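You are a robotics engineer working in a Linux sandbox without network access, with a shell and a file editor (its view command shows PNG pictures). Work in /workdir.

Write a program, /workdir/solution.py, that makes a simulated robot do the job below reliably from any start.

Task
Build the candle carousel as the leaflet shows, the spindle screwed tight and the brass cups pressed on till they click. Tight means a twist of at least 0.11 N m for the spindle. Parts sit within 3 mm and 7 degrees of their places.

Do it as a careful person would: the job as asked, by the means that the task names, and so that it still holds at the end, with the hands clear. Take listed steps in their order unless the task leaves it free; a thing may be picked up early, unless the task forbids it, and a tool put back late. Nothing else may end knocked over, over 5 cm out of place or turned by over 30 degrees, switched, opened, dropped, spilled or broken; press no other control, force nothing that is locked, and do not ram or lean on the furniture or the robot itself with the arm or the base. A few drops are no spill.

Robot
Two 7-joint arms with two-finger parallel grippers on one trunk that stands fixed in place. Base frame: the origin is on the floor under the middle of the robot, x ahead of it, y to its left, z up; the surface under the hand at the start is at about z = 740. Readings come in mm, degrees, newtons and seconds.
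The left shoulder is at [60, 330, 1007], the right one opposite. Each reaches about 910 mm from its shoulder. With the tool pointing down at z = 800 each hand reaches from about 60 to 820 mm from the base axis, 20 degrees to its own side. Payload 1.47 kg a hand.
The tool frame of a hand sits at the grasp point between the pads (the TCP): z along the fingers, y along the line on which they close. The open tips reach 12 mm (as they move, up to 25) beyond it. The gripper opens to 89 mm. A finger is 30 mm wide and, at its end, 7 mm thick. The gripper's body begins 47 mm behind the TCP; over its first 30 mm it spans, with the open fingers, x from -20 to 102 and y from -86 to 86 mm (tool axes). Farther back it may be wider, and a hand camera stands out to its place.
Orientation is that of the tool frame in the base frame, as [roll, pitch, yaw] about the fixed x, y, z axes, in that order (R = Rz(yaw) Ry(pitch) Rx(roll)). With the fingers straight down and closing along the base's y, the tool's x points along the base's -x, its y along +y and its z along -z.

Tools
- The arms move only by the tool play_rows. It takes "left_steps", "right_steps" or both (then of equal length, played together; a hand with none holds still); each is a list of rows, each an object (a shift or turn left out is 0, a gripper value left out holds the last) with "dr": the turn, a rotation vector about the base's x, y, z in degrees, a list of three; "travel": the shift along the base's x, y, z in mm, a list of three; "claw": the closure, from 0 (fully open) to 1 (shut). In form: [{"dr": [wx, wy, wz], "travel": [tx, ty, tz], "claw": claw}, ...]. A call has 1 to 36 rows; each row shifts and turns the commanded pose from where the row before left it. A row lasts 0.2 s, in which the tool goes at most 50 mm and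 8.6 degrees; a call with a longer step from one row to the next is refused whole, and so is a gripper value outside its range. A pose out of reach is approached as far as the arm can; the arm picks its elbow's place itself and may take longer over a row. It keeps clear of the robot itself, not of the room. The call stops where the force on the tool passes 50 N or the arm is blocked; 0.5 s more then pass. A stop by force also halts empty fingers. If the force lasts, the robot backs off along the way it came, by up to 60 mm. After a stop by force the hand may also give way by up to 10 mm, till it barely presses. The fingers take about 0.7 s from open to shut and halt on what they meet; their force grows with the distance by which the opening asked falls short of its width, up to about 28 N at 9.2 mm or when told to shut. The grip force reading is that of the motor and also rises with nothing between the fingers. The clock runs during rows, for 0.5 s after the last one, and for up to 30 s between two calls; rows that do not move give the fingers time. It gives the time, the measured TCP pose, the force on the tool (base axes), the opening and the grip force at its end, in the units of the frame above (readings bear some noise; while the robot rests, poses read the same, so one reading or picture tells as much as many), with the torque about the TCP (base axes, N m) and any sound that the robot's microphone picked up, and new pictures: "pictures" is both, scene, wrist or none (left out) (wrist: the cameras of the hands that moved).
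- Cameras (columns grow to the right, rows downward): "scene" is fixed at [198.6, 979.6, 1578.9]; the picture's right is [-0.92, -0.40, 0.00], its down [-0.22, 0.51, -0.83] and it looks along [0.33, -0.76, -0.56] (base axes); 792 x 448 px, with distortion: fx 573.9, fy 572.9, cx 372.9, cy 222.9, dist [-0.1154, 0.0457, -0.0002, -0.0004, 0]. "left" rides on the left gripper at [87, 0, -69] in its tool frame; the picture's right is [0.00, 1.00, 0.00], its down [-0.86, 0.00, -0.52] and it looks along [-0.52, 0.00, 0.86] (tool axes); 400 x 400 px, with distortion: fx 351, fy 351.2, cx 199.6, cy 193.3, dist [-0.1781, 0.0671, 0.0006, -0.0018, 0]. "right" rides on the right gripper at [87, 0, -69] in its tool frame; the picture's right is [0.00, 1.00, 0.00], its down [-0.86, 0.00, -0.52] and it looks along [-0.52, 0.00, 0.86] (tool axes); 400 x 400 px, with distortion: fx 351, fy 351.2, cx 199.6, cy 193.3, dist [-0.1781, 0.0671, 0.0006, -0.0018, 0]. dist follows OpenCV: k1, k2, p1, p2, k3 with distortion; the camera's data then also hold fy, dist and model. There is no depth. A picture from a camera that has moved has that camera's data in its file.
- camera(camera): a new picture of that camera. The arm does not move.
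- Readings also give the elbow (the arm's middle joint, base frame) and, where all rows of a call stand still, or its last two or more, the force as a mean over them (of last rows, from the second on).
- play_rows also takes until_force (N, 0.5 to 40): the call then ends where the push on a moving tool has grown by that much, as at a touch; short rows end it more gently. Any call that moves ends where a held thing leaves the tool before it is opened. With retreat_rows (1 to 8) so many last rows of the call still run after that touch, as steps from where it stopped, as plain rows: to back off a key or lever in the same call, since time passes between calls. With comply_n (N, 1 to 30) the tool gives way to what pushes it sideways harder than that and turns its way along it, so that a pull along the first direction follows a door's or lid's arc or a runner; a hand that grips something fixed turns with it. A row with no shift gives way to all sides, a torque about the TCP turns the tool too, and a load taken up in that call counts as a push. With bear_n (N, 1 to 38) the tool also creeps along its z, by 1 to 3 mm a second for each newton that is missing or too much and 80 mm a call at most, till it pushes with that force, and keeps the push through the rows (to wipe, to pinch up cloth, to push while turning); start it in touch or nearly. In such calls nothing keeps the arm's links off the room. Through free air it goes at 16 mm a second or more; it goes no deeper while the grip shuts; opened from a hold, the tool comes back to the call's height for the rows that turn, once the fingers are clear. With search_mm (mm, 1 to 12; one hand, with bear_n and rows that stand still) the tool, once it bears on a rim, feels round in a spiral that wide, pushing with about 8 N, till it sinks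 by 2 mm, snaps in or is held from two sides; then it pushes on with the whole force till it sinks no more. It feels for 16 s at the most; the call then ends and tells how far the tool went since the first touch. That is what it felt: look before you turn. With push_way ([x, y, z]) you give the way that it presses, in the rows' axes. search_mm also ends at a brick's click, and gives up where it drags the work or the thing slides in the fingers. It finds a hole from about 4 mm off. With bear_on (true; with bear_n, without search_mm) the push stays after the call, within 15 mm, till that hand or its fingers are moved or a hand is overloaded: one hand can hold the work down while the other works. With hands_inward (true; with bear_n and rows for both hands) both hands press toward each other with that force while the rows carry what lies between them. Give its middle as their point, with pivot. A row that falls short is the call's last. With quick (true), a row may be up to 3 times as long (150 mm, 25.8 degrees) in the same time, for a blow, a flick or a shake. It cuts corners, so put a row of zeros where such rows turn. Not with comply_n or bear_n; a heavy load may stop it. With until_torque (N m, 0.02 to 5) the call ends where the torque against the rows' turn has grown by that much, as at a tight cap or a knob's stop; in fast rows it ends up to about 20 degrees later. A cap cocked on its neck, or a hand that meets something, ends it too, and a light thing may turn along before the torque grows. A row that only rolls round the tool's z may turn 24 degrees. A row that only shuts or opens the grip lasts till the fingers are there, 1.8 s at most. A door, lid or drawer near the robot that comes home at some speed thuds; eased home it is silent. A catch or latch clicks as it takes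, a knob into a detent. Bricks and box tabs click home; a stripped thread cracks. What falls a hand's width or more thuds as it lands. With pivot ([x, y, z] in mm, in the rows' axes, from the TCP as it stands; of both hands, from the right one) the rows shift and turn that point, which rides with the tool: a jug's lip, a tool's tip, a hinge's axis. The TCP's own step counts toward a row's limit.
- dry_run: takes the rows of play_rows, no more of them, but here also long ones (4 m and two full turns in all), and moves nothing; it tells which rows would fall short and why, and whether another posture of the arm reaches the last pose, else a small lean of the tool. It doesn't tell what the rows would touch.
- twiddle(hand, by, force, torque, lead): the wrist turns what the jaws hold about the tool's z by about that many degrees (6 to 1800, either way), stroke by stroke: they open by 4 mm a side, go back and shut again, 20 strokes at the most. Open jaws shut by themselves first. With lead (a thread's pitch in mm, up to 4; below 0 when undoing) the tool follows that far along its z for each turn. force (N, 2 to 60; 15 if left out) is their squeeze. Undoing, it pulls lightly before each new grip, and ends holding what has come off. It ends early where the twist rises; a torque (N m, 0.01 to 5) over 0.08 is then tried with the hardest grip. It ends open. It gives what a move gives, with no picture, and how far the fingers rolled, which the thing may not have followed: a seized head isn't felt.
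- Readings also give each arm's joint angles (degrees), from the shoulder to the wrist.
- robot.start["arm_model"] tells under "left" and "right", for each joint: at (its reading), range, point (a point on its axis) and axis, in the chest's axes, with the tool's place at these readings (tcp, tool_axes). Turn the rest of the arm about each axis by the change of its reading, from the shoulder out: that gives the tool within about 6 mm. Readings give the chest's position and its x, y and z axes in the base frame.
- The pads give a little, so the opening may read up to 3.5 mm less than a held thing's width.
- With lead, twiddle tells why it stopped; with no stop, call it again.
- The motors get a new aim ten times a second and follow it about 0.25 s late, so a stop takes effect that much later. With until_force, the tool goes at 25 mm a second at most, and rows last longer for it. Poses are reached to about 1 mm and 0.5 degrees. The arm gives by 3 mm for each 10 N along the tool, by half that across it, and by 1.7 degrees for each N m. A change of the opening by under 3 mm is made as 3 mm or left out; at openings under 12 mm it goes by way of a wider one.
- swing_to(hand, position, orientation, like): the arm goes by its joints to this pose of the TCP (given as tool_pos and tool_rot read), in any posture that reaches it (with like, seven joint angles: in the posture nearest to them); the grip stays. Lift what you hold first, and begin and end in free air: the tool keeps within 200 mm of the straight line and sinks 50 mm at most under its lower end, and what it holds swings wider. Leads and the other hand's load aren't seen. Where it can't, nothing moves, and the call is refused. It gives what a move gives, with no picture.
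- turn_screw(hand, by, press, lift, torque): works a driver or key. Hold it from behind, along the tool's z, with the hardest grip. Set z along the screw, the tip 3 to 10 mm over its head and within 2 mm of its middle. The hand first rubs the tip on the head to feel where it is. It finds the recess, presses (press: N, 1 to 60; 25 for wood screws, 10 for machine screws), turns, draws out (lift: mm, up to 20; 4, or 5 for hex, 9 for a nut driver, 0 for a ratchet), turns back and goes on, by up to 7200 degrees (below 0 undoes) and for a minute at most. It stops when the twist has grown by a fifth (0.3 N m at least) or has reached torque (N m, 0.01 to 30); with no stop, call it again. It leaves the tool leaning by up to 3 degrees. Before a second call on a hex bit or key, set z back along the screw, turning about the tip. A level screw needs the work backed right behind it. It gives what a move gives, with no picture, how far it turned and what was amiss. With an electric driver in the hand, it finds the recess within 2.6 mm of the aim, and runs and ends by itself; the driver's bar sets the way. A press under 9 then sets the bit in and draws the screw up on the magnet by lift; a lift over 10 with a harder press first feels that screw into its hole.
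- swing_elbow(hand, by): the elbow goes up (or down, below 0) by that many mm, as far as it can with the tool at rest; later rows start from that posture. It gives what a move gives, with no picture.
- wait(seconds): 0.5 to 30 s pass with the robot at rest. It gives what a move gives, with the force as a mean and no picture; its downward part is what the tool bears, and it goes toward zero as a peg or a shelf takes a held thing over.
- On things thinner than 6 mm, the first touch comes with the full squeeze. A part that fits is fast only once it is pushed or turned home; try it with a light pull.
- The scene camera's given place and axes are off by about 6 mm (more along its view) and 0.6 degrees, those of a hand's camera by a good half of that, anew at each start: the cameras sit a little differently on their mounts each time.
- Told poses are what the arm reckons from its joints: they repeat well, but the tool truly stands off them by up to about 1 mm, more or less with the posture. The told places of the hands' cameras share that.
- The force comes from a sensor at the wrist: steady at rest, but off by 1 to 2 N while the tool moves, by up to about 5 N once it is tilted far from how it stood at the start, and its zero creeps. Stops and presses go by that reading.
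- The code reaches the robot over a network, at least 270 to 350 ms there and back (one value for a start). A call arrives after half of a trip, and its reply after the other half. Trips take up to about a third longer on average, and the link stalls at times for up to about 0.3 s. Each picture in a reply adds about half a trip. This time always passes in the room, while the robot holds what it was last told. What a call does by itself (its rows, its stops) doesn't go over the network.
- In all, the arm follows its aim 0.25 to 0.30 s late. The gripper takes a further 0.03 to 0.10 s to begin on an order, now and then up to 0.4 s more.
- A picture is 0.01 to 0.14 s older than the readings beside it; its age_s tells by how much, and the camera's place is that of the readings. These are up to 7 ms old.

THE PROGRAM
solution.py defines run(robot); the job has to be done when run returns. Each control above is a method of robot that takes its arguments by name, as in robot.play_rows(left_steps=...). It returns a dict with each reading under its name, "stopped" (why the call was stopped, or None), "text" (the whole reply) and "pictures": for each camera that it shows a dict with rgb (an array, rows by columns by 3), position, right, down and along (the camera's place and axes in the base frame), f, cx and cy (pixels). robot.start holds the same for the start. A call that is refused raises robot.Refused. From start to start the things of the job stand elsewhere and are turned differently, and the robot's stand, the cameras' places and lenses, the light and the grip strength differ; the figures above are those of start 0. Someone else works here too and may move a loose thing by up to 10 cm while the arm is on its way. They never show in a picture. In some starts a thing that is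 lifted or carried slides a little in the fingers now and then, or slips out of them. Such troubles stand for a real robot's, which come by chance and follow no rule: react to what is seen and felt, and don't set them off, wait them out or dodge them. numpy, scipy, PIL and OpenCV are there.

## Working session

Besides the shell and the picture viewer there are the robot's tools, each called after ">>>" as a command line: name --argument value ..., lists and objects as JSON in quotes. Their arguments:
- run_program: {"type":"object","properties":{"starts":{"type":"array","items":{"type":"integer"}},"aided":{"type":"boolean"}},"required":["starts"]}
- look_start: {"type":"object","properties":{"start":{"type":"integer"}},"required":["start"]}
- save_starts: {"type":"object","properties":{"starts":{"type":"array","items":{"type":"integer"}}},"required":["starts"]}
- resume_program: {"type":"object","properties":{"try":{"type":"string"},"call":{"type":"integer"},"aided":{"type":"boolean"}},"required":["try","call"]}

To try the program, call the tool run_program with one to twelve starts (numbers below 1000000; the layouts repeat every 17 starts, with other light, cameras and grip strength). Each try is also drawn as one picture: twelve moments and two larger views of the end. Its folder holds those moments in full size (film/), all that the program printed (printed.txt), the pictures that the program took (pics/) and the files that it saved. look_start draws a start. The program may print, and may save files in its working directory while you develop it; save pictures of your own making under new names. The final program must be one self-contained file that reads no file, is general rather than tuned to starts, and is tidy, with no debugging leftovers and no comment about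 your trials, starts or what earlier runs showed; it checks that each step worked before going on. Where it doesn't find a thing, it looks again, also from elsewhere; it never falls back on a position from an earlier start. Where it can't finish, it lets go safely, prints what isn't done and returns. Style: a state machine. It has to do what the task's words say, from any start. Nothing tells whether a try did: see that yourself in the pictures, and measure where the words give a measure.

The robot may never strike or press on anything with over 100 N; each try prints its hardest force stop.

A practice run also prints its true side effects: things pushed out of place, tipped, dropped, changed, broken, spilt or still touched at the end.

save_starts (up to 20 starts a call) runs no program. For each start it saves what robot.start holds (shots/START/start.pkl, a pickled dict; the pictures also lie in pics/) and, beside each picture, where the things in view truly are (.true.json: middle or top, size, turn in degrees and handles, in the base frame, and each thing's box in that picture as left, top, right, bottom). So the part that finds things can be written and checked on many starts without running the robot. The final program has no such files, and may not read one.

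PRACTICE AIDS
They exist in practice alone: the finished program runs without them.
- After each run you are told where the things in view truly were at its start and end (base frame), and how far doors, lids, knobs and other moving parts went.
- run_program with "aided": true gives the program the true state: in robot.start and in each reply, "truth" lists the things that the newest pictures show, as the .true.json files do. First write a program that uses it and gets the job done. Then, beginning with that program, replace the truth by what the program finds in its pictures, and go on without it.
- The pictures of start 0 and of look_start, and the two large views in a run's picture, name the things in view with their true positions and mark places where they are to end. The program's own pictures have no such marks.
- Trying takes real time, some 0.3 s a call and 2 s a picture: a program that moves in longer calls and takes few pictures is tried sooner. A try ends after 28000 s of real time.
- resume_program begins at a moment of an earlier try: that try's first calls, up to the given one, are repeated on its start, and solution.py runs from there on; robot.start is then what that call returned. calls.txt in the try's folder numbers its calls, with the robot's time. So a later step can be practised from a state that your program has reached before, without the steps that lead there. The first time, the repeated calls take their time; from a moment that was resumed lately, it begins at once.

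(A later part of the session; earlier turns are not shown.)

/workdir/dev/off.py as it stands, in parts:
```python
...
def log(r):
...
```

View /workdir/view/a.png

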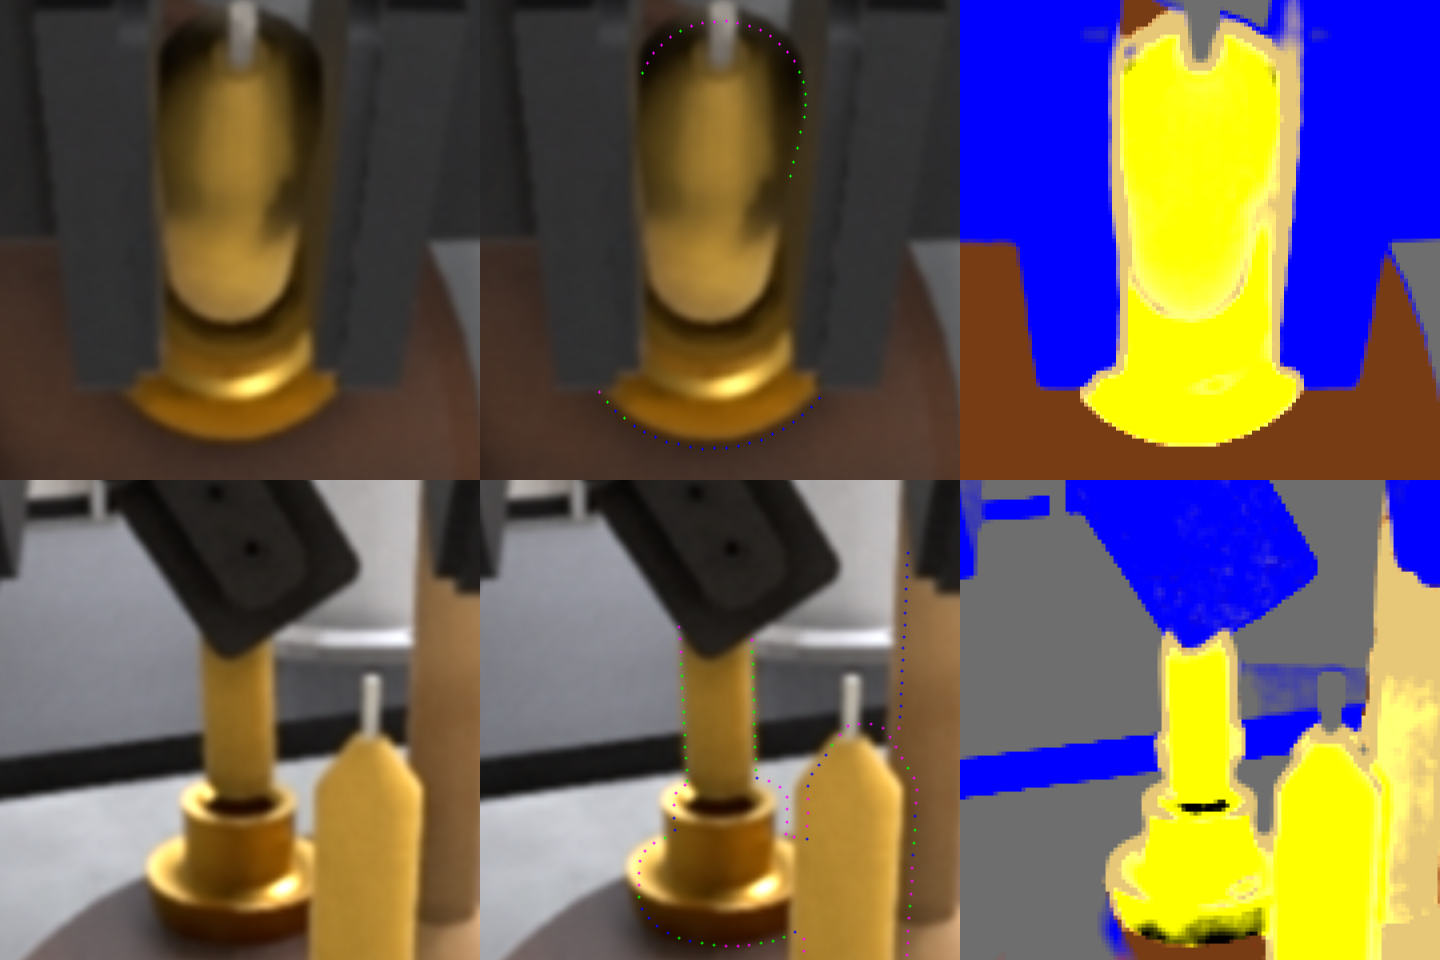

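```bash
cd /workdir; grep -n -B14 -A3 -e "Trouble: no free way" -e "falls short of its aim$" runs/014_start0/dbg.txt | cut -c1-220 | grep -v -e "^[0-9]*-    " -e "^[0-9]*-$" | head -90
```

```text
151-  host base 0.75 169 [0.22 0.31 -0.33] (0.50 1.82) ([0.14 0.70 -0.23] [-0.58 0.54 -0.01])
152-  seated cup 0.74 48 0.56 1813.6 [-0.53 -1.78 0.70] [0.01 -0.26 0.00]
153-  host base 0.77 172 [-0.90 0.45 -0.16] (1.02 1.37) ([0.97 0.20 -0.08] [0.36 0.16 0.08])
154-  seated cup 0.78 39 0.48 1883.0 [2.61 1.26 0.35] [-0.63 -0.27 -0.00]
155-== choose call 566 t 1160 real 734 cpu 41 candle
156-== bring call 566 t 1160 real 734 cpu 41 candle
157-bring 24.1 [33.6 -5.23 13.3 148.8 -26.2 59.6 148.0] [0.07 0.51 -0.86]
158-== aim call 571 t 1174 real 744 cpu 42 candle
159-TROUBLE Traceback (most recent call last):
160-  File "solution.py", line 2272, in _logged_go
163-  File "solution.py", line 1237, in go
165:<run_path>.Trouble: no free way for the right arm
167-== recover call 571 t 1174 real 745 cpu 44 candle
168-== inspect call 572 t 1177 real 747 cpu 44 candle
--
304-  File "solution.py", line 1089, in call
306-<run_path>.Refusal: swing_to was refused: it found no way there; nothing moved
308-During handling of the above exception, another exception occurred:
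310-Traceback (most recent call last):
311-  File "solution.py", line 1223, in swing
314-  File "solution.py", line 1184, in move
316:<run_path>.Trouble: the right hand falls short of its aim
318-== recover call 619 t 1265 real 818 cpu 55 candle
319-== inspect call 620 t 1266 real 819 cpu 55 candle
--
399-  File "solution.py", line 1089, in call
401-<run_path>.Refusal: swing_to was refused: it found no way there; nothing moved
403-During handling of the above exception, another exception occurred:
405-Traceback (most recent call last):
406-  File "solution.py", line 1223, in swing
409-  File "solution.py", line 1184, in move
411:<run_path>.Trouble: the right hand falls short of its aim
413-== recover call 625 t 1276 real 826 cpu 55 candle
414-== inspect call 626 t 1277 real 826 cpu 55 candle
--
501-  seated cup 0.71 44 0.62 1729.6 [-0.55 -2.98 0.68] [-0.40 0.31 -0.00]
502-  host base 0.75 165 [-1.86 0.44 -0.30] (1.94 0.41) ([1.58 -0.37 -0.46] [0.11 -0.30 0.52])
503-  seated cup 0.81 38 0.59 1552.2 [2.20 0.75 0.71] [-0.55 0.49 0.00]
504-== choose call 718 t 1430 real 965 cpu 79 candle
505-== bring call 718 t 1430 real 965 cpu 79 candle
506-bring 31.2 [-48.9 -37.8 91.6 140.8 17.2 66.7 126.0] [-0.12 0.53 -0.84]
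507-   swing dq 6.36 [65.2 4.30 -9.00 110.3 2.40 76.1 -105.4] [59.1 4.43 -2.64 110.2 1.89 76.3 -105.1]
508-== aim call 724 t 1444 real 976 cpu 80 candle
509-TROUBLE Traceback (most recent call last):
510-  File "solution.py", line 2272, in _logged_go
513-  File "solution.py", line 1237, in go
515:<run_path>.Trouble: no free way for the right arm
517-== recover call 724 t 1444 real 978 cpu 82 candle
518-== inspect call 725 t 1447 real 980 cpu 82 candle
```

```bash
cd /workdir; grep -e refused -e "== " runs/014_start0/dbg.txt | grep -B1 -A1 refused | cut -c1-220; cd dev; cat > t7.py <<'P'
from off import *
L=log(14)
for n in range(610,627):
    c,a,r=L[n]; print(n,c,a.get('hand'),np.round(a.get('like',0)),np.round(r.get('right_joint angles',0)),np.round(r.get('right_tool_pos',0)), np.round(r.get('left_joint angles',0)), [l for l in r['text'].split('\n') if not l.startswith(('left','right','t:','chest'))][:2])
P
python3 t7.py | cut -c1-400
```

```text
== aim call 607 t 1242 real 801 cpu 54 candle
   refused swing_to was refused: it found no way there; nothing moved [18.0 -55.4 54.7 126.3 17.2 74.7 -47.4] [-5.60 -44.0 2.90 131.0 1.90 92.0 0.30] (117.9 39.1 1081.3)
   refused swing_to was refused: it found no way there; nothing moved [18.0 -55.4 54.7 126.3 17.2 74.7 -47.4] [5.60 -49.7 29.3 128.4 9.90 83.6 -23.5] (117.9 39.1 1081.3)
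   refused swing_to was refused: it found no way there; nothing moved [18.0 -55.4 54.7 126.3 17.2 74.7 -47.4] [11.9 -52.7 42.1 127.5 13.6 79.0 -35.5] (117.9 39.1 1081.3)
   refused swing_to was refused: it found no way there; nothing moved [18.0 -55.4 54.7 126.3 17.2 74.7 -47.4] [13.6 -55.3 48.9 126.8 16.6 77.2 -42.6] (117.9 39.1 1081.3)
   refused swing_to was refused: it found no way there; nothing moved [7.04 -45.8 86.0 139.2 -13.8 32.2 -96.5] [30.2 -43.2 50.3 126.6 4.00 72.3 -35.2] (142.8 129.7 938.4)
   refused swing_to was refused: it found no way there; nothing moved [18.6 -44.5 68.1 132.9 -4.88 52.3 -65.8] [30.2 -43.2 50.3 126.6 4.00 72.3 -35.2] (141.2 93.9 1025.5)
   refused swing_to was refused: it found no way there; nothing moved [24.4 -43.9 59.2 129.8 -0.44 62.3 -50.5] [30.2 -43.2 50.3 126.6 4.00 72.3 -35.2] (131.7 68.1 1056.3)
   refused swing_to was refused: it found no way there; nothing moved [27.3 -43.5 54.8 128.2 1.78 67.3 -42.9] [30.2 -43.2 50.3 126.6 4.00 72.3 -35.2] (124.9 54.2 1069.4)
   refused swing_to was refused: it found no way there; nothing moved [24.4 -43.9 59.2 129.8 -0.44 62.3 -50.5] [31.2 -40.3 52.6 128.3 -2.20 67.3 -39.7] (131.7 68.1 1056.3)
   refused swing_to was refused: it found no way there; nothing moved [18.6 -44.5 68.1 132.9 -4.88 52.3 -65.8] [35.4 -33.3 52.9 129.3 -13.6 63.6 -39.7] (141.2 93.9 1025.5)
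   refused swing_to was refused: it found no way there; nothing moved [27.0 -38.9 60.5 131.1 -9.24 57.9 -52.8] [35.4 -33.3 52.9 129.3 -13.6 63.6 -39.7] (132.3 82.0 1045.8)
   refused swing_to was refused: it found no way there; nothing moved [18.6 -44.5 68.1 132.9 -4.88 52.3 -65.8] [49.4 -23.0 45.0 129.8 -29.9 64.2 -36.0] (141.2 93.9 1025.5)
   refused swing_to was refused: it found no way there; nothing moved [7.04 -45.8 86.0 139.2 -13.8 32.2 -96.5] [48.2 -18.4 47.4 130.5 -37.4 62.8 -40.8] (142.8 129.7 938.4)
   refused swing_to was refused: it found no way there; nothing moved [27.6 -32.1 66.7 134.9 -25.6 47.5 -68.6] [48.2 -18.4 47.4 130.5 -37.4 62.8 -40.8] (117.7 115.3 1010.1)
   refused swing_to was refused: it found no way there; nothing moved [37.9 -25.3 57.0 132.7 -31.5 55.2 -54.7] [48.2 -18.4 47.4 130.5 -37.4 62.8 -40.8] (125.1 104.1 1024.6)
    raise Refusal(f"{control} was refused: {refusal}") from refusal
<run_path>.Refusal: swing_to was refused: it found no way there; nothing moved
    raise Refusal(f"{control} was refused: {refusal}") from refusal
<run_path>.Refusal: swing_to was refused: it found no way there; nothing moved
    raise Refusal(f"{control} was refused: {refusal}") from refusal
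<run_path>.Refusal: swing_to was refused: it found no way there; nothing moved
    raise Refusal(f"{control} was refused: {refusal}") from refusal
<run_path>.Refusal: swing_to was refused: it found no way there; nothing moved
== recover call 619 t 1265 real 818 cpu 55 candle
== inspect call 620 t 1266 real 819 cpu 55 candle
   refused swing_to was refused: it found no way there; nothing moved [43.2 -29.3 60.2 136.1 -29.6 81.2 -53.4] [49.3 -18.9 46.9 131.3 -38.1 61.0 -44.3] (128.6 -12.7 1017.3)
   refused swing_to was refused: it found no way there; nothing moved [46.3 -24.1 53.5 133.7 -33.9 71.1 -48.8] [49.3 -18.9 46.9 131.3 -38.1 61.0 -44.3] (131.7 44.4 1020.7)
   refused swing_to was refused: it found no way there; nothing moved [47.8 -21.5 50.2 132.5 -36.0 66.0 -46.6] [49.3 -18.9 46.9 131.3 -38.1 61.0 -44.3] (133.3 71.7 1023.0)
   refused swing_to was refused: it found no way there; nothing moved [48.5 -20.2 48.6 131.9 -37.0 63.5 -45.4] [49.3 -18.9 46.9 131.3 -38.1 61.0 -44.3] (134.1 85.0 1024.3)
   refused swing_to was refused: it found no way there; nothing moved [47.8 -21.5 50.2 132.5 -36.0 66.0 -46.6] [167.2 -23.3 -55.0 128.5 -63.6 90.3 -26.8] (133.3 71.7 1023.0)
    raise Refusal(f"{control} was refused: {refusal}") from refusal
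<run_path>.Refusal: swing_to was refused: it found no way there; nothing moved
    raise Refusal(f"{control} was refused: {refusal}") from refusal
<run_path>.Refusal: swing_to was refused: it found no way there; nothing moved
    raise Refusal(f"{control} was refused: {refusal}") from refusal
<run_path>.Refusal: swing_to was refused: it found no way there; nothing moved
    raise Refusal(f"{control} was refused: {refusal}") from refusal
<run_path>.Refusal: swing_to was refused: it found no way there; nothing moved
== recover call 625 t 1276 real 826 cpu 55 candle
--
== bring call 686 t 1373 real 915 cpu 73 candle
   refused swing_to was refused: it found no way there; nothing moved [8.59 -32.5 3.79 152.8 -107.8 -4.41 128.2] [6.40 -34.8 4.10 155.4 -58.2 25.0 114.8] (447.2 156.3 1026.8)
== aim call 692 t 1387 real 925 cpu 73 candle
--
== bring call 779 t 1542 real 1071 cpu 98 candle
   refused swing_to was refused: it found no way there; nothing moved [49.0 8.20 15.8 129.4 118.3 -38.0 -66.2] [34.2 13.0 18.8 115.0 53.6 29.1 -85.8] (399.7 39.8 906.9)
   refused swing_to was refused: it found no way there; nothing moved [49.0 8.20 15.8 129.4 118.3 -38.0 -66.2] [40.1 10.6 18.8 122.3 85.7 -4.70 -76.1] (399.7 39.8 906.9)
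   refused swing_to was refused: it found no way there; nothing moved [29.6 27.1 7.14 95.7 69.4 35.7 -104.7] [39.1 12.3 14.0 120.6 118.2 -17.4 -74.0] (580.7 -145.2 973.4)
   refused swing_to was refused: it found no way there; nothing moved [34.3 19.7 10.6 108.1 93.8 9.13 -89.4] [39.1 12.3 14.0 120.6 118.2 -17.4 -74.0] (560.3 -112.4 959.0)
610 swing_to right [ 15. -54.  48. 127.  15.  77. -41.] [ 14. -55.  49. 127.  17.  77. -43.] [ 167.    9. 1099.] [ 31. -10.  15. 148. -22.  63. 143.] []
611 play_rows None 0 [ 30. -43.  50. 127.   4.  72. -35.] [ 117.   40. 1081.] [ 31. -10.  15. 148. -22.  63. 143.] []
612 play_rows None 0 [ 31. -40.  53. 128.  -2.  67. -40.] [ 125.   53. 1069.] [ 31. -10.  15. 148. -22.  63. 143.] []
613 play_rows None 0 [ 35. -33.  53. 129. -14.  64. -40.] [ 132.   69. 1056.] [ 31. -10.  15. 148. -22.  63. 143.] []
614 play_rows None 0 [ 49. -23.  45. 130. -30.  64. -36.] [ 132.   82. 1046.] [ 31. -10.  15. 148. -22.  63. 143.] []
615 play_rows None 0 [ 48. -18.  47. 130. -37.  63. -41.] [ 141.   94. 1025.] [ 31. -10.  15. 148. -22.  63. 143.] []
616 play_rows None 0 [ 49. -19.  47. 131. -38.  61. -44.] [ 135.   98. 1026.] [ 31. -10.  15. 148. -22.  63. 143.] []
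617 play_rows None 0 [ 49. -19.  47. 131. -38.  61. -44.] [ 135.   98. 1025.] [ 31. -10.  15. 148. -22.  63. 143.] []
618 play_rows None 0 [ 49. -19.  47. 131. -38.  61. -44.] [ 135.   98. 1025.] [ 31. -10.  15. 148. -22.  63. 143.] []
619 play_rows None 0 [ 49. -19.  47. 131. -38.  61. -44.] [ 135.   98. 1025.] [ 31. -10.  15. 148. -22.  63. 143.] []
620 play_rows None 0 [ 49. -19.  47. 131. -38.  61. -44.] [ 135.   98. 1025.] [ 31. -10.  15. 148. -22.  63. 143.] []
621 play_rows None 0 [167. -23. -55. 128. -64.  90. -27.] [ 134.   85. 1024.] [ 31. -10.  15. 148. -22.  63. 143.] []
622 play_rows None 0 [167. -23. -55. 128. -64.  90. -27.] [ 134.   85. 1024.] [ 31. -10.  15. 148. -22.  63. 143.] []
623 play_rows None 0 [167. -23. -55. 128. -64.  90. -27.] [ 134.   85. 1024.] [ 31. -10.  15. 148. -22.  63. 143.] []
624 play_rows None 0 [167. -23. -55. 128. -64.  90. -27.] [ 134.   85. 1024.] [ 31. -10.  15. 148. -22.  63. 143.] []
625 play_rows None 0 [167. -23. -55. 128. -64.  90. -27.] [ 134.   85. 1024.] [ 31. -10.  15. 148. -22.  63. 143.] []
626 play_rows None 0 [167. -23. -55. 128. -64.  90. -27.] [ 134.   85. 1024.] [ 31. -10.  15. 148. -22.  63. 143.] []
```

```bash
cd /workdir; ls; ls dev; wc -l dev/m*.py; cat dev/build.sh; nproc; free -g
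```

```text
dev
pics
runs
shots
solution.py
start0
view
build.sh
dims.py
e1.py
e2.py
e3.py
e4.py
ed.py
f1.pkl
f1.py
f2.pkl
f2.py
f3.py
lib.py
lib0.py
m0_head.py
m1a_solid.py
m1b_parts.py
m2_view.py
m2b_fit.py
m3_arm.py
m4_cell.py
m5_plan.py
m5b_eyes.py
m6_job.py
off.py
t1.py
t2.py
t3.py
t4.py
t5.py
t6.py
t7.py
t8.py
tools.py
x_base.py
x_dev.py
x_kin.py
x_plan.py
   104 dev/m0_head.py
    63 dev/m1a_solid.py
   246 dev/m1b_parts.py
   157 dev/m2_view.py
   269 dev/m2b_fit.py
   187 dev/m3_arm.py
   217 dev/m4_cell.py
   207 dev/m5_plan.py
   294 dev/m5b_eyes.py
   443 dev/m6_job.py
  2187 total
#!/bin/bash
# build.sh [final | resume-state-file] [extra.py]
cd /workdir/dev
python3 - "$@" <<'P'
import sys,re
parts=['m0_head','m1a_solid','m1b_parts','m2_view','m2b_fit','m3_arm','m4_cell','m5_plan','m5b_eyes','m6_job']
src='\n\n\n'.join(open(p+'.py').read().strip('\n') for p in parts)+'\n'
dev=src+'\n\n'+open('x_dev.py').read()
open('lib.py','w').write(dev+'\nOFFLINE = True\n')
a=sys.argv[1:]
if a and a[0]=='final': out=re.sub(r'(?m)^ *dbg(_state)?\(.*\n','',src)
else:
    out=dev
    if a and a[0]!='-': out+='\nRESUME = %r\n'%a[0]
    if len(a)>1: out+=open(a[1]).read()
compile(out,'solution','exec')
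open('../solution.py','w').write(out)
print(len(out.split('\n')),'lines')
P
2
               total        used        free      shared  buff/cache   available
Mem:               3           0           3           0           0           3
Swap:              0           0           0
```

```bash
cd /workdir/dev; cat m0_head.py m1a_solid.py m1b_parts.py
```

```text
"""Builds the candle carousel: base, spindle, cups, candles, hub and six vanes, in the leaflet's order."""
import contextlib
import copy
import heapq
import itertools
import math

import cv2
import numpy as np
from scipy.sparse.csgraph import dijkstra
from scipy.spatial import ConvexHull, cKDTree
from scipy.spatial.transform import Rotation

# ---------------------------------------------------------------- geometry

EX, EY, EZ = np.eye(3)
TABLE = 740.0
HANDS = ("left", "right")
OTHER = {"left": "right", "right": "left"}
DOWN = np.diag([-1.0, 1.0, -1.0])


def norm(v, axis=-1):
    return np.linalg.norm(v, axis=axis)


def unit(v):
    v = np.asarray(v, float)
    return v / np.maximum(norm(v), 1e-9)[..., None]


def turn(vector):
    """Rotation matrix of a rotation vector in degrees."""
    return Rotation.from_rotvec(np.asarray(vector, float), degrees=True).as_matrix()


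def turn_of(matrix):
    return Rotation.from_matrix(matrix).as_rotvec(degrees=True)


def rot_about(axis, degrees):
    a, i, j = np.radians(degrees), (axis + 1) % 3, (axis + 2) % 3
    R = np.zeros(np.shape(a) + (3, 3))
    R[..., axis, axis], R[..., i, i], R[..., j, j], R[..., j, i], R[..., i, j] = 1, np.cos(a), np.cos(a), np.sin(a), -np.sin(a)
    return R


def rot_y(degrees):
    return rot_about(1, degrees)


def rot_z(degrees):
    return rot_about(2, degrees)


def angle(a, b):
    return np.degrees(np.arccos(np.clip((unit(a) * unit(b)).sum(-1), -1, 1)))


def heading(v):
    return math.degrees(math.atan2(v[1], v[0]))


def wrap(degrees, period=360):
    return (degrees + period / 2) % period - period / 2


def align(a, b):
    """Smallest rotation that takes direction a to direction b."""
    axis = np.cross(a, b)
    if norm(axis) < 1e-9:
        axis = np.cross(a, [0.3, 0.5, 0.8])
    return turn(unit(axis) * angle(a, b))


def pose(position=(0, 0, 0), rotation=None):
    T = np.eye(4)
    T[:3, 3] = position
    if rotation is not None:
        T[:3, :3] = rotation
    return T


def inv(T):
    return np.linalg.inv(T)


def put(T, points):
    return np.asarray(points, float) @ T[:3, :3].T + T[:3, 3]


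def shifted(T, by):
    return pose(by) @ T


def turned(T, rotation, about):
    return pose(about - rotation @ about, rotation) @ T


def apart(A, B):
    """Distance (mm) and turn (degrees) between two poses."""
    return norm(A[:3, 3] - B[:3, 3]), norm(turn_of(A[:3, :3] @ B[:3, :3].T))


# ---------------------------------------------------------------- shapes of the parts and of the hand

GREY, WOOD, WALNUT, RED, GOLD, BLACK = range(6)


class Solid:
    """A convex piece of one material. Only the outlines of crisp pieces are matched to pictures."""

    def __init__(self, corners, material, crisp=True):
        self.corners, self.material, self.crisp = np.asarray(corners, float), material, crisp
        self.hull = ConvexHull(self.corners)
        self.planes = np.unique(self.hull.equations.round(5), axis=0)
        self.middle = self.corners.mean(0)
        self.radius = norm(self.corners - self.middle).max()

    def distance(self, points):
        """Distance of points from the piece (at least); below zero inside."""
        return (points @ self.planes[:, :3].T + self.planes[:, 3]).max(-1)

    def cast(self, eye, rays):
        depth = np.full(len(rays), np.inf)
        close = np.flatnonzero(norm(np.cross(rays, self.middle - eye)) < self.radius * norm(rays))
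        closing = rays[close] @ self.planes[:, :3].T
        reach = -(self.planes[:, :3] @ eye + self.planes[:, 3]) / np.where(closing == 0, 1e-12, closing)
        enter = np.where(closing < 0, reach, 0).max(1)
        leave = np.where(closing >= 0, reach, np.inf).min(1)
        depth[close] = np.where(enter < leave, enter, np.inf)
        return depth


def box(xs, ys, zs, material=BLACK, crisp=True):
    return Solid(list(itertools.product(xs, ys, zs)), material, crisp)


def lathe(profile, material, at=(0, 0, 0), crisp=True):
    """A convex turned piece from (radius, height) pairs."""
    a = np.linspace(0, 2 * np.pi, 64 if max(profile)[0] > 30 else 28, endpoint=False)
    rings = [np.c_[r * np.cos(a), r * np.sin(a), np.full(len(a), z)] for r, z in profile]
    return Solid(np.concatenate(rings) + at, material, crisp)




def cast(eye, shapes, rays):
    """Depth, material and solid number of what each ray meets first among (solids, pose) shapes."""
    depth = np.full(len(rays), np.inf)
    material = np.full(len(rays), GREY)
    number = np.full(len(rays), -1)
    if not len(rays):
        return depth, material, number
    count, ahead = itertools.count(), unit(unit(rays).mean(0))
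    widest = angle(rays, ahead).max()
    for solids, T in shapes:
        origin, local = (eye - T[:3, 3]) @ T[:3, :3], rays @ T[:3, :3]
        sights = np.array([solid.middle for solid in solids]) - origin
        sizes = np.array([solid.radius for solid in solids]) / norm(sights)
        in_sight = (sizes >= 1) | (angle(sights, ahead @ T[:3, :3]) < widest + np.degrees(np.arcsin(np.minimum(sizes, 1))))
        for solid, wanted, index in zip(solids, in_sight, count):
            if wanted:
                hit = solid.cast(origin, local)
                nearer = hit < depth
                depth[nearer], material[nearer], number[nearer] = hit[nearer], solid.material, index
    return depth, material, number
def skin(solids, spacing):
    """Evenly spread surface points: position, normal, material and the area each stands for."""
    rng = np.random.default_rng(0)
    out = []
    for solid in solids:
        faces = solid.corners[solid.hull.simplices]
        areas = norm(np.cross(faces[:, 1] - faces[:, 0], faces[:, 2] - faces[:, 0])) / 2
        count = max(6, int(areas.sum() / spacing ** 2))
        face = rng.choice(len(faces), 12 * count, p=areas / areas.sum())
        points = np.einsum("nk,nkj->nj", rng.dirichlet([1, 1, 1], len(face)), faces[face])
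        normals = solid.hull.equations[face, :3]
        where, chosen, gap = np.c_[points, normals * spacing], [0], np.inf
        for _ in range(count - 1):
            gap = np.minimum(gap, norm(where - where[chosen[-1]]))
            chosen.append(gap.argmax())
        rows = np.c_[points, normals, np.full((len(face), 2), [solid.material, areas.sum() / count])][chosen]
        for other in solids:
            if other is not solid:
                rows = rows[other.distance(rows[:, :3]) > 0.01]
        out.append(rows)
    return np.concatenate(out)


def cloud_of(solids, spacing):
    points = np.concatenate([s.corners for s in solids] + [skin(solids, spacing)[:, :3]])
    return points[np.sort(np.unique((points / (0.5 * spacing)).round(), axis=0, return_index=True)[1])]


def tip_reach(opening):
    """How far the finger tips stand beyond the TCP."""
    return math.sqrt(56.9 ** 2 - (min(opening, 89) / 2 - 8.3) ** 2) - 31.5


def hand_boxes(inner, outer):
    """Middles and half sizes of boxes that hold the hand at all openings from inner to outer."""
    near, far, tip, back = inner / 2, outer / 2, max(tip_reach(inner), tip_reach(outer)), tip_reach(outer)
    spans = [((-31, 31), (-56, 56), (-100, -44)), ((-41, 41), (-56, 56), (-165, -100)),
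             ((-61, -28), (-20, 20), (-124, -80)), ((69, 116), (-19, 19), (-104, -61)), ((35, 90), (-9, 9), (-130, -88))]
    for s in (-1, 1):
        spans += [((-15.3, 15.3), (s * near, s * (far + 7.3)), (back - 45, tip)),
                  ((-9, 9), (s * near, s * (far + 13.5)), (back - 45, tip - 4)),
                  ((-17, 17), (s * near, s * (far + 21)), (-47, tip - 37)),
                  ((-9, 9), (s * near, s * (57 + 0.75 * far)), (-55 - 0.85 * far, tip - 56))]
    spans = np.array(spans, float)
    return spans.mean(2), np.ptp(spans, axis=2) / 2


def box_corners(boxes):
    return (boxes[0][:, None] + boxes[1][:, None] * np.array(list(itertools.product((-1, 1), repeat=3)))).reshape(-1, 3)


def box_points(boxes):
    """Points along all edges of the boxes."""
    out = []
    for middle, half in zip(*boxes):
        marks = np.array(list(itertools.product(*(np.linspace(-1, 1, int(h / 3.5) + 2) for h in half))))
        out.append(middle + half * marks[(abs(marks) == 1).sum(1) >= 2])
    return np.concatenate(out)


def box_gap(boxes, points):
    """Least distance from any of the points to the boxes; below zero inside."""
    if not len(points):
        return np.inf
    beyond = abs(points[:, None] - boxes[0]) - boxes[1]
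    deepest = beyond.max(2).min()
    return deepest if deepest < 0 else math.sqrt((np.maximum(beyond, 0) ** 2).sum(2).min())


def hand_solids(opening):
    """The hand as cameras see it; its pads are exact enough to tell a camera's place on its mount."""
    tip, y = tip_reach(opening), opening / 2
    solids = []
    for s in (-1, 1):
        edge = [(15.4, tip - 45), (15.4, tip - 1.2), (14.2, tip)]
        solids += [Solid([(a * x, s * (y + t), z) for a in (-1, 1) for t in (0.4, 7.35) for x, z in edge], BLACK),
                   box((-10, 10), (s * (y + 5), s * (y + 15)), (tip - 45, tip - 3), crisp=False),
                   box((-17, 17), (s * (y + 1), s * (y + 24)), (-50, tip - 34), crisp=False),
                   box((-9, 9), (s * (y + 10), s * (57 + 0.7 * y)), (-55 - 0.8 * y, tip - 52), crisp=False)]
    return solids + [box((-32, 32), (-55, 55), (-250, -46), crisp=False)]


LENS = pose((87, 0, -69), Rotation.from_matrix([[0, -0.855, -0.519], [1, 0, 0], [0, -0.519, 0.855]]).as_matrix())
LENS_BOX = [box((72, 112), (-15, 15), (-100, -64), crisp=False)]


class Grasp:
    """A pose of the tool in a part's frame. A fitting grasp is one with which the part can be mounted."""

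    def __init__(self, tool, width, cost, fitting, play=12):
        self.tool, self.in_hand, self.width, self.cost, self.fitting = tool, inv(tool), width, cost, fitting
        self.opening = width + play
        self.boxes = hand_boxes(width, self.opening)


def pinches(spot, closing, down, width, depth, leans, cost=0.0, fitting=True, lean_cost=0.0):
    """Grasps that come along 'down', leant about the closing line, and reach 'depth' past the spot."""
    across = np.cross(closing, down)
    for lean, flip in itertools.product(leans, (1, -1)):
        axes = turn(closing * lean) @ np.array([across, closing, down]).T
        side = -1 if lean > 0 else 1
        corner = spot + down * depth + across * side * (15 - abs(lean) / 3)
        tcp = corner - axes @ [15 * side, 0, tip_reach(width)]
        yield Grasp(pose(tcp, axes * [flip, flip, 1]), width, cost + lean_cost * abs(lean), fitting)


def askew(grasp, spot, rotation, cost):
    """The same grasp with the tool turned off square: the closing pads bring a light part into line."""
    other = Grasp(turned(grasp.tool, rotation, spot), grasp.width, grasp.cost + cost, False, 12 + 0.55 * norm(turn_of(rotation)))
    other.in_hand = grasp.in_hand
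    return other


def directions(count):
    k = np.arange(count) + 0.5
    z = 1 - 2 * k / count
    return np.c_[np.sqrt(1 - z * z) * np.cos(2.39996 * k), np.sqrt(1 - z * z) * np.sin(2.39996 * k), z]


def all_round(attitudes, step):
    return np.array([rot_z(a) @ attitude for attitude in attitudes for a in np.arange(0, 360, step)])


class Kind:
    """A sort of part: its shape, the material and point it is found by, how it may rest and be held,
    and how deep its foot goes onto or into its host."""

    def __init__(self, name, solids, key, anchor, rests, grasps, depth, foot=(0, 0, 0), turned_part=True, grain=4.0):
        self.name, self.solids, self.key, self.rests, self.round = name, solids, key, np.array(rests), turned_part
        self.anchor, self.foot, self.depth = np.array(anchor, float), np.array(foot, float), depth
        self.stands = name in ("base", "cup", "hub")
        self.cloud = cloud_of(solids, grain)
        self.hull = self.cloud[ConvexHull(self.cloud).vertices]
        self.reach = norm(self.hull - self.anchor).max()
        self.skin = skin(solids, math.sqrt(sum(s.hull.area for s in solids) / 130))
        self.spins = [pose(rotation=rot_z(a)) for a in range(0, 360, 20)] if turned_part else [np.eye(4)]
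        self.grasps = [g for g in grasps if box_gap(hand_boxes(g.opening - 11, g.opening), put(inv(g.tool), self.cloud)) > 0]
        for grasp in self.grasps:
            end_on = angle(put(grasp.tool, LENS[:3, 3]) - self.foot, EZ)
            grasp.cost += 0.8 * max(0.0, 26 - float(end_on)) * grasp.fitting


BASE_TOP, STUD_CIRCLE, CUP_FLOOR, PIN_FOOT, HUB_SEAT, HUB_TOP, SLOT_INNER = 22.0, 55.0, 9.5, 157.0, 157.0, 44.0, 22.0
STUDS = [rot_z(a) @ EX * STUD_CIRCLE + EZ * BASE_TOP for a in (0, 120, 240)]
SLOTS = [pose(rotation=rot_z(a)) @ pose((SLOT_INNER, 0, HUB_TOP)) for a in range(0, 360, 60)]
UPRIGHT, OVERTURNED = np.eye(3), rot_y(180)
PITCH = turn(EX * 30.15)


def base_kind():
    solids = [lathe([(84.7, 4), (84.7, 15.9), (78.5, BASE_TOP)], WALNUT),
              lathe([(2.9, BASE_TOP), (2.9, 31.8), (1.9, 33)], GOLD)]
    solids += [lathe([(2.3, 0), (2.3, 4.5), (1.3, 5.5)], GOLD, stud) for stud in STUDS]
    solids.append(lathe([(70, 0), (70, 4)], BLACK, crisp=False))
    grasps = pinches(EZ * 28, EY, -EZ, 6, 4, (0, 15, 30, 45), lean_cost=0.2)
    return Kind("base", solids, WALNUT, (0, 0, BASE_TOP), [UPRIGHT], grasps, 0, grain=6)


def spindle_kind():
    solids = [lathe([(15.8, 0), (15.8, 13), (7, 22.2)], WOOD), lathe([(6.9, 22.2), (6.9, 125.5)], WOOD),
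              lathe([(6.9, 125.5), (12.8, 130), (12.8, 146), (6.8, 151)], WOOD), lathe([(6.8, 151), (6.8, PIN_FOOT)], WOOD),
              lathe([(2.2, PIN_FOOT), (2.2, 188), (1, 190)], GOLD)]
    grasps = []
    for height, cost in ((65, 0), (45, 2), (85, 3)):
        grasps += pinches(EZ * height, EY, EX, 14, 9, (0, 20, -20, 40, -40), cost, False, 0.05)
    grasps += pinches(EZ * 138, EY, -EZ, 26, 10, (0,))
    return Kind("spindle", solids, WOOD, (0, 0, 75), [UPRIGHT, *all_round([rot_y(91.3)], 6)], grasps, 11)


def cup_kind():
    solids = [lathe([(18, 0), (18.9, 1.5), (18.9, 9)], GOLD), lathe([(11.4, 9), (11.4, 24)], GOLD)]
    grasps = [*pinches(EZ * 17, EY, -EZ, 23, 7, (0, 10, 20, 30, 40, 50, 65), lean_cost=0.15),
              *pinches(EZ * 17, EY, -EZ, 23, 7, (80, 90), 12, fitting=False),
              *pinches(EZ * 4, EY, -EZ, 38, 2, (0, 20, 40), 15, fitting=False),
              *pinches(EZ * 4, EY, EZ, 38, 4, (0, 20, 40, 60, 80), 10, fitting=False)]
    return Kind("cup", solids, GOLD, (0, 0, 10), [UPRIGHT, OVERTURNED, *all_round([rot_y(116), rot_y(90)], 20)], grasps, 5.5, grain=3)


def candle_kind():
    solids = [lathe([(6.9, 0), (6.9, 57.5), (2.7, 64.5)], GOLD)]
    grasps = [*pinches(EZ * 45, EY, -EZ, 14, 13, (0, 10, 20, 30, 45), lean_cost=0.1),
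              *pinches(EZ * 43, EY, EX, 14, 5, (50, 35, 20), 6),
              *pinches(EZ * 14, EY, EX, 14, 5, (0, -20, -40, 20), 8, fitting=False),
              *pinches(EZ * 43, EY, EX, 14, 5, (0, -25), 8, fitting=False)]
    return Kind("candle", solids, GOLD, (0, 0, 35), [UPRIGHT, *all_round([rot_y(90)], 12)], grasps, 24 - CUP_FLOOR, grain=3)


def hub_kind():
    solids = [lathe([(46.9, 21.8), (47.9, 22.8), (47.9, HUB_TOP - 1), (46.9, HUB_TOP)], WOOD),
              lathe([(8.9, HUB_TOP), (8.9, 59.6), (4.5, 64)], RED), lathe([(17, 0), (17, 21.8)], WOOD, crisp=False)]
    grasps = [*pinches(EZ * 53, EY, -EZ, 18, 7, (0, 15, 30, 45, 60), lean_cost=0.2),
              *pinches(EZ * 12, EY, EZ, 34, 7, (0, 25, 50, 70), 12, fitting=False),
              *pinches(EZ * 33 - EX * 36, EZ, EX, 22, 10, (0, 30), 15, fitting=False)]
    rests = [UPRIGHT, *all_round([rot_y(a) for a in (35, 90, 155)], 20)]
    return Kind("hub", solids, WOOD, (0, 0, 35), rests, grasps, 190 - HUB_SEAT, grain=5)


def vane_kind():
    blade = [(x, s * w, t) for x, w in ((32, 7.9), (83.4, 18.8), (92.5, 8.9)) for s in (-1, 1) for t in (-1.1, 1.1)]
    solids = [box((0, 35.6), (-1.9, 1.9), (0, 21.7), WOOD), box((0, 19.8), (-1.9, 1.9), (-21.6, 0), WOOD),
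              Solid(np.array(blade) @ PITCH.T + EZ * 12.9, RED)]
    grasps = list(pinches(np.array([13.0, 0, 12]), EY, -EZ, 4, 9, (0, 15, 30, -15, -30), lean_cost=0.1))
    edge, face = PITCH[:, 1], PITCH[:, 2]
    for side, (x, depth, cost) in itertools.product((1, -1), ((72, 6, 0), (72, 0, 3), (60, 3, 4), (80, 2, 4))):
        spot = np.array([x, 0, 12.9])
        for grasp in pinches(spot, face, edge * side, 2.2, depth, range(-75, 76, 15), cost, False, 0.04):
            grasps.append(grasp)
            if x == 72:
                grasps += [askew(grasp, spot, turn(grasp.tool[:3, axis] * a), 0.5 * abs(a))
                           for axis, a in itertools.product((0, 2), (-30, -15, 15, 30))]
    rests = all_round([UPRIGHT] + [rot_y(-10) @ turn(EX * a) for a in (90, -90, 60, -60, 120, -120)], 15)
    return Kind("vane", solids, RED, (65, 0, 12.9), rests, grasps, 21.6, (10, 0, -21.6), False, 3)


BASE, SPINDLE, CUP, CANDLE, HUB, VANE = base_kind(), spindle_kind(), cup_kind(), candle_kind(), hub_kind(), vane_kind()
KIT = {BASE: 1, CANDLE: 3, HUB: 1, VANE: 6, SPINDLE: 1, CUP: 3}


# ---------------------------------------------------------------- the workplace, measured from the candle rack


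class Room:
    """The bolted racks, and the walls, leaflets and other kit that the arms have to keep off."""

    RACKS = [box((-15.8, 15.8), (-67.5, 67.5), (0, 22), WOOD), box((106.5, 141.5), (-585, -295), (0, 23.4), WOOD)]
    LEAFLETS = [Solid([(x, y, z) for y in ys for x, z in ((188, 0), (366, 270), (385, 0))], GREY, False)
                for ys in ((-368, 58), (333, 770))]
    OTHER_KIT = [box((62, 100), (178, 340), (0, 48), GREY, False), box((72, 90), (186, 330), (0, 165), GREY, False),
                 box((-128, 0), (243, 350), (0, 24), GREY, False), box((-150, 160), (385, 800), (0, 130), GREY, False)]
    RIGHT_WALL, BACK_WALL = -750.0, 388.0
    HOLES = [(0, y, 5) for y in (-50, 0, 50)]

    def __init__(self, T):
        self.pose = T
        self.cloud = put(T, cloud_of(self.RACKS, 5))

    def gap(self, points):
        """Distance of each point from walls, leaflets and the other kit."""
        local = put(inv(self.pose), points)
        gaps = [local[..., 1] - self.RIGHT_WALL, self.BACK_WALL - local[..., 0]]
        return np.min(gaps + [solid.distance(local) for solid in self.LEAFLETS + self.OTHER_KIT], axis=0)

    def screens(self):
        return [(self.RACKS + self.LEAFLETS + self.OTHER_KIT, self.pose)]
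```

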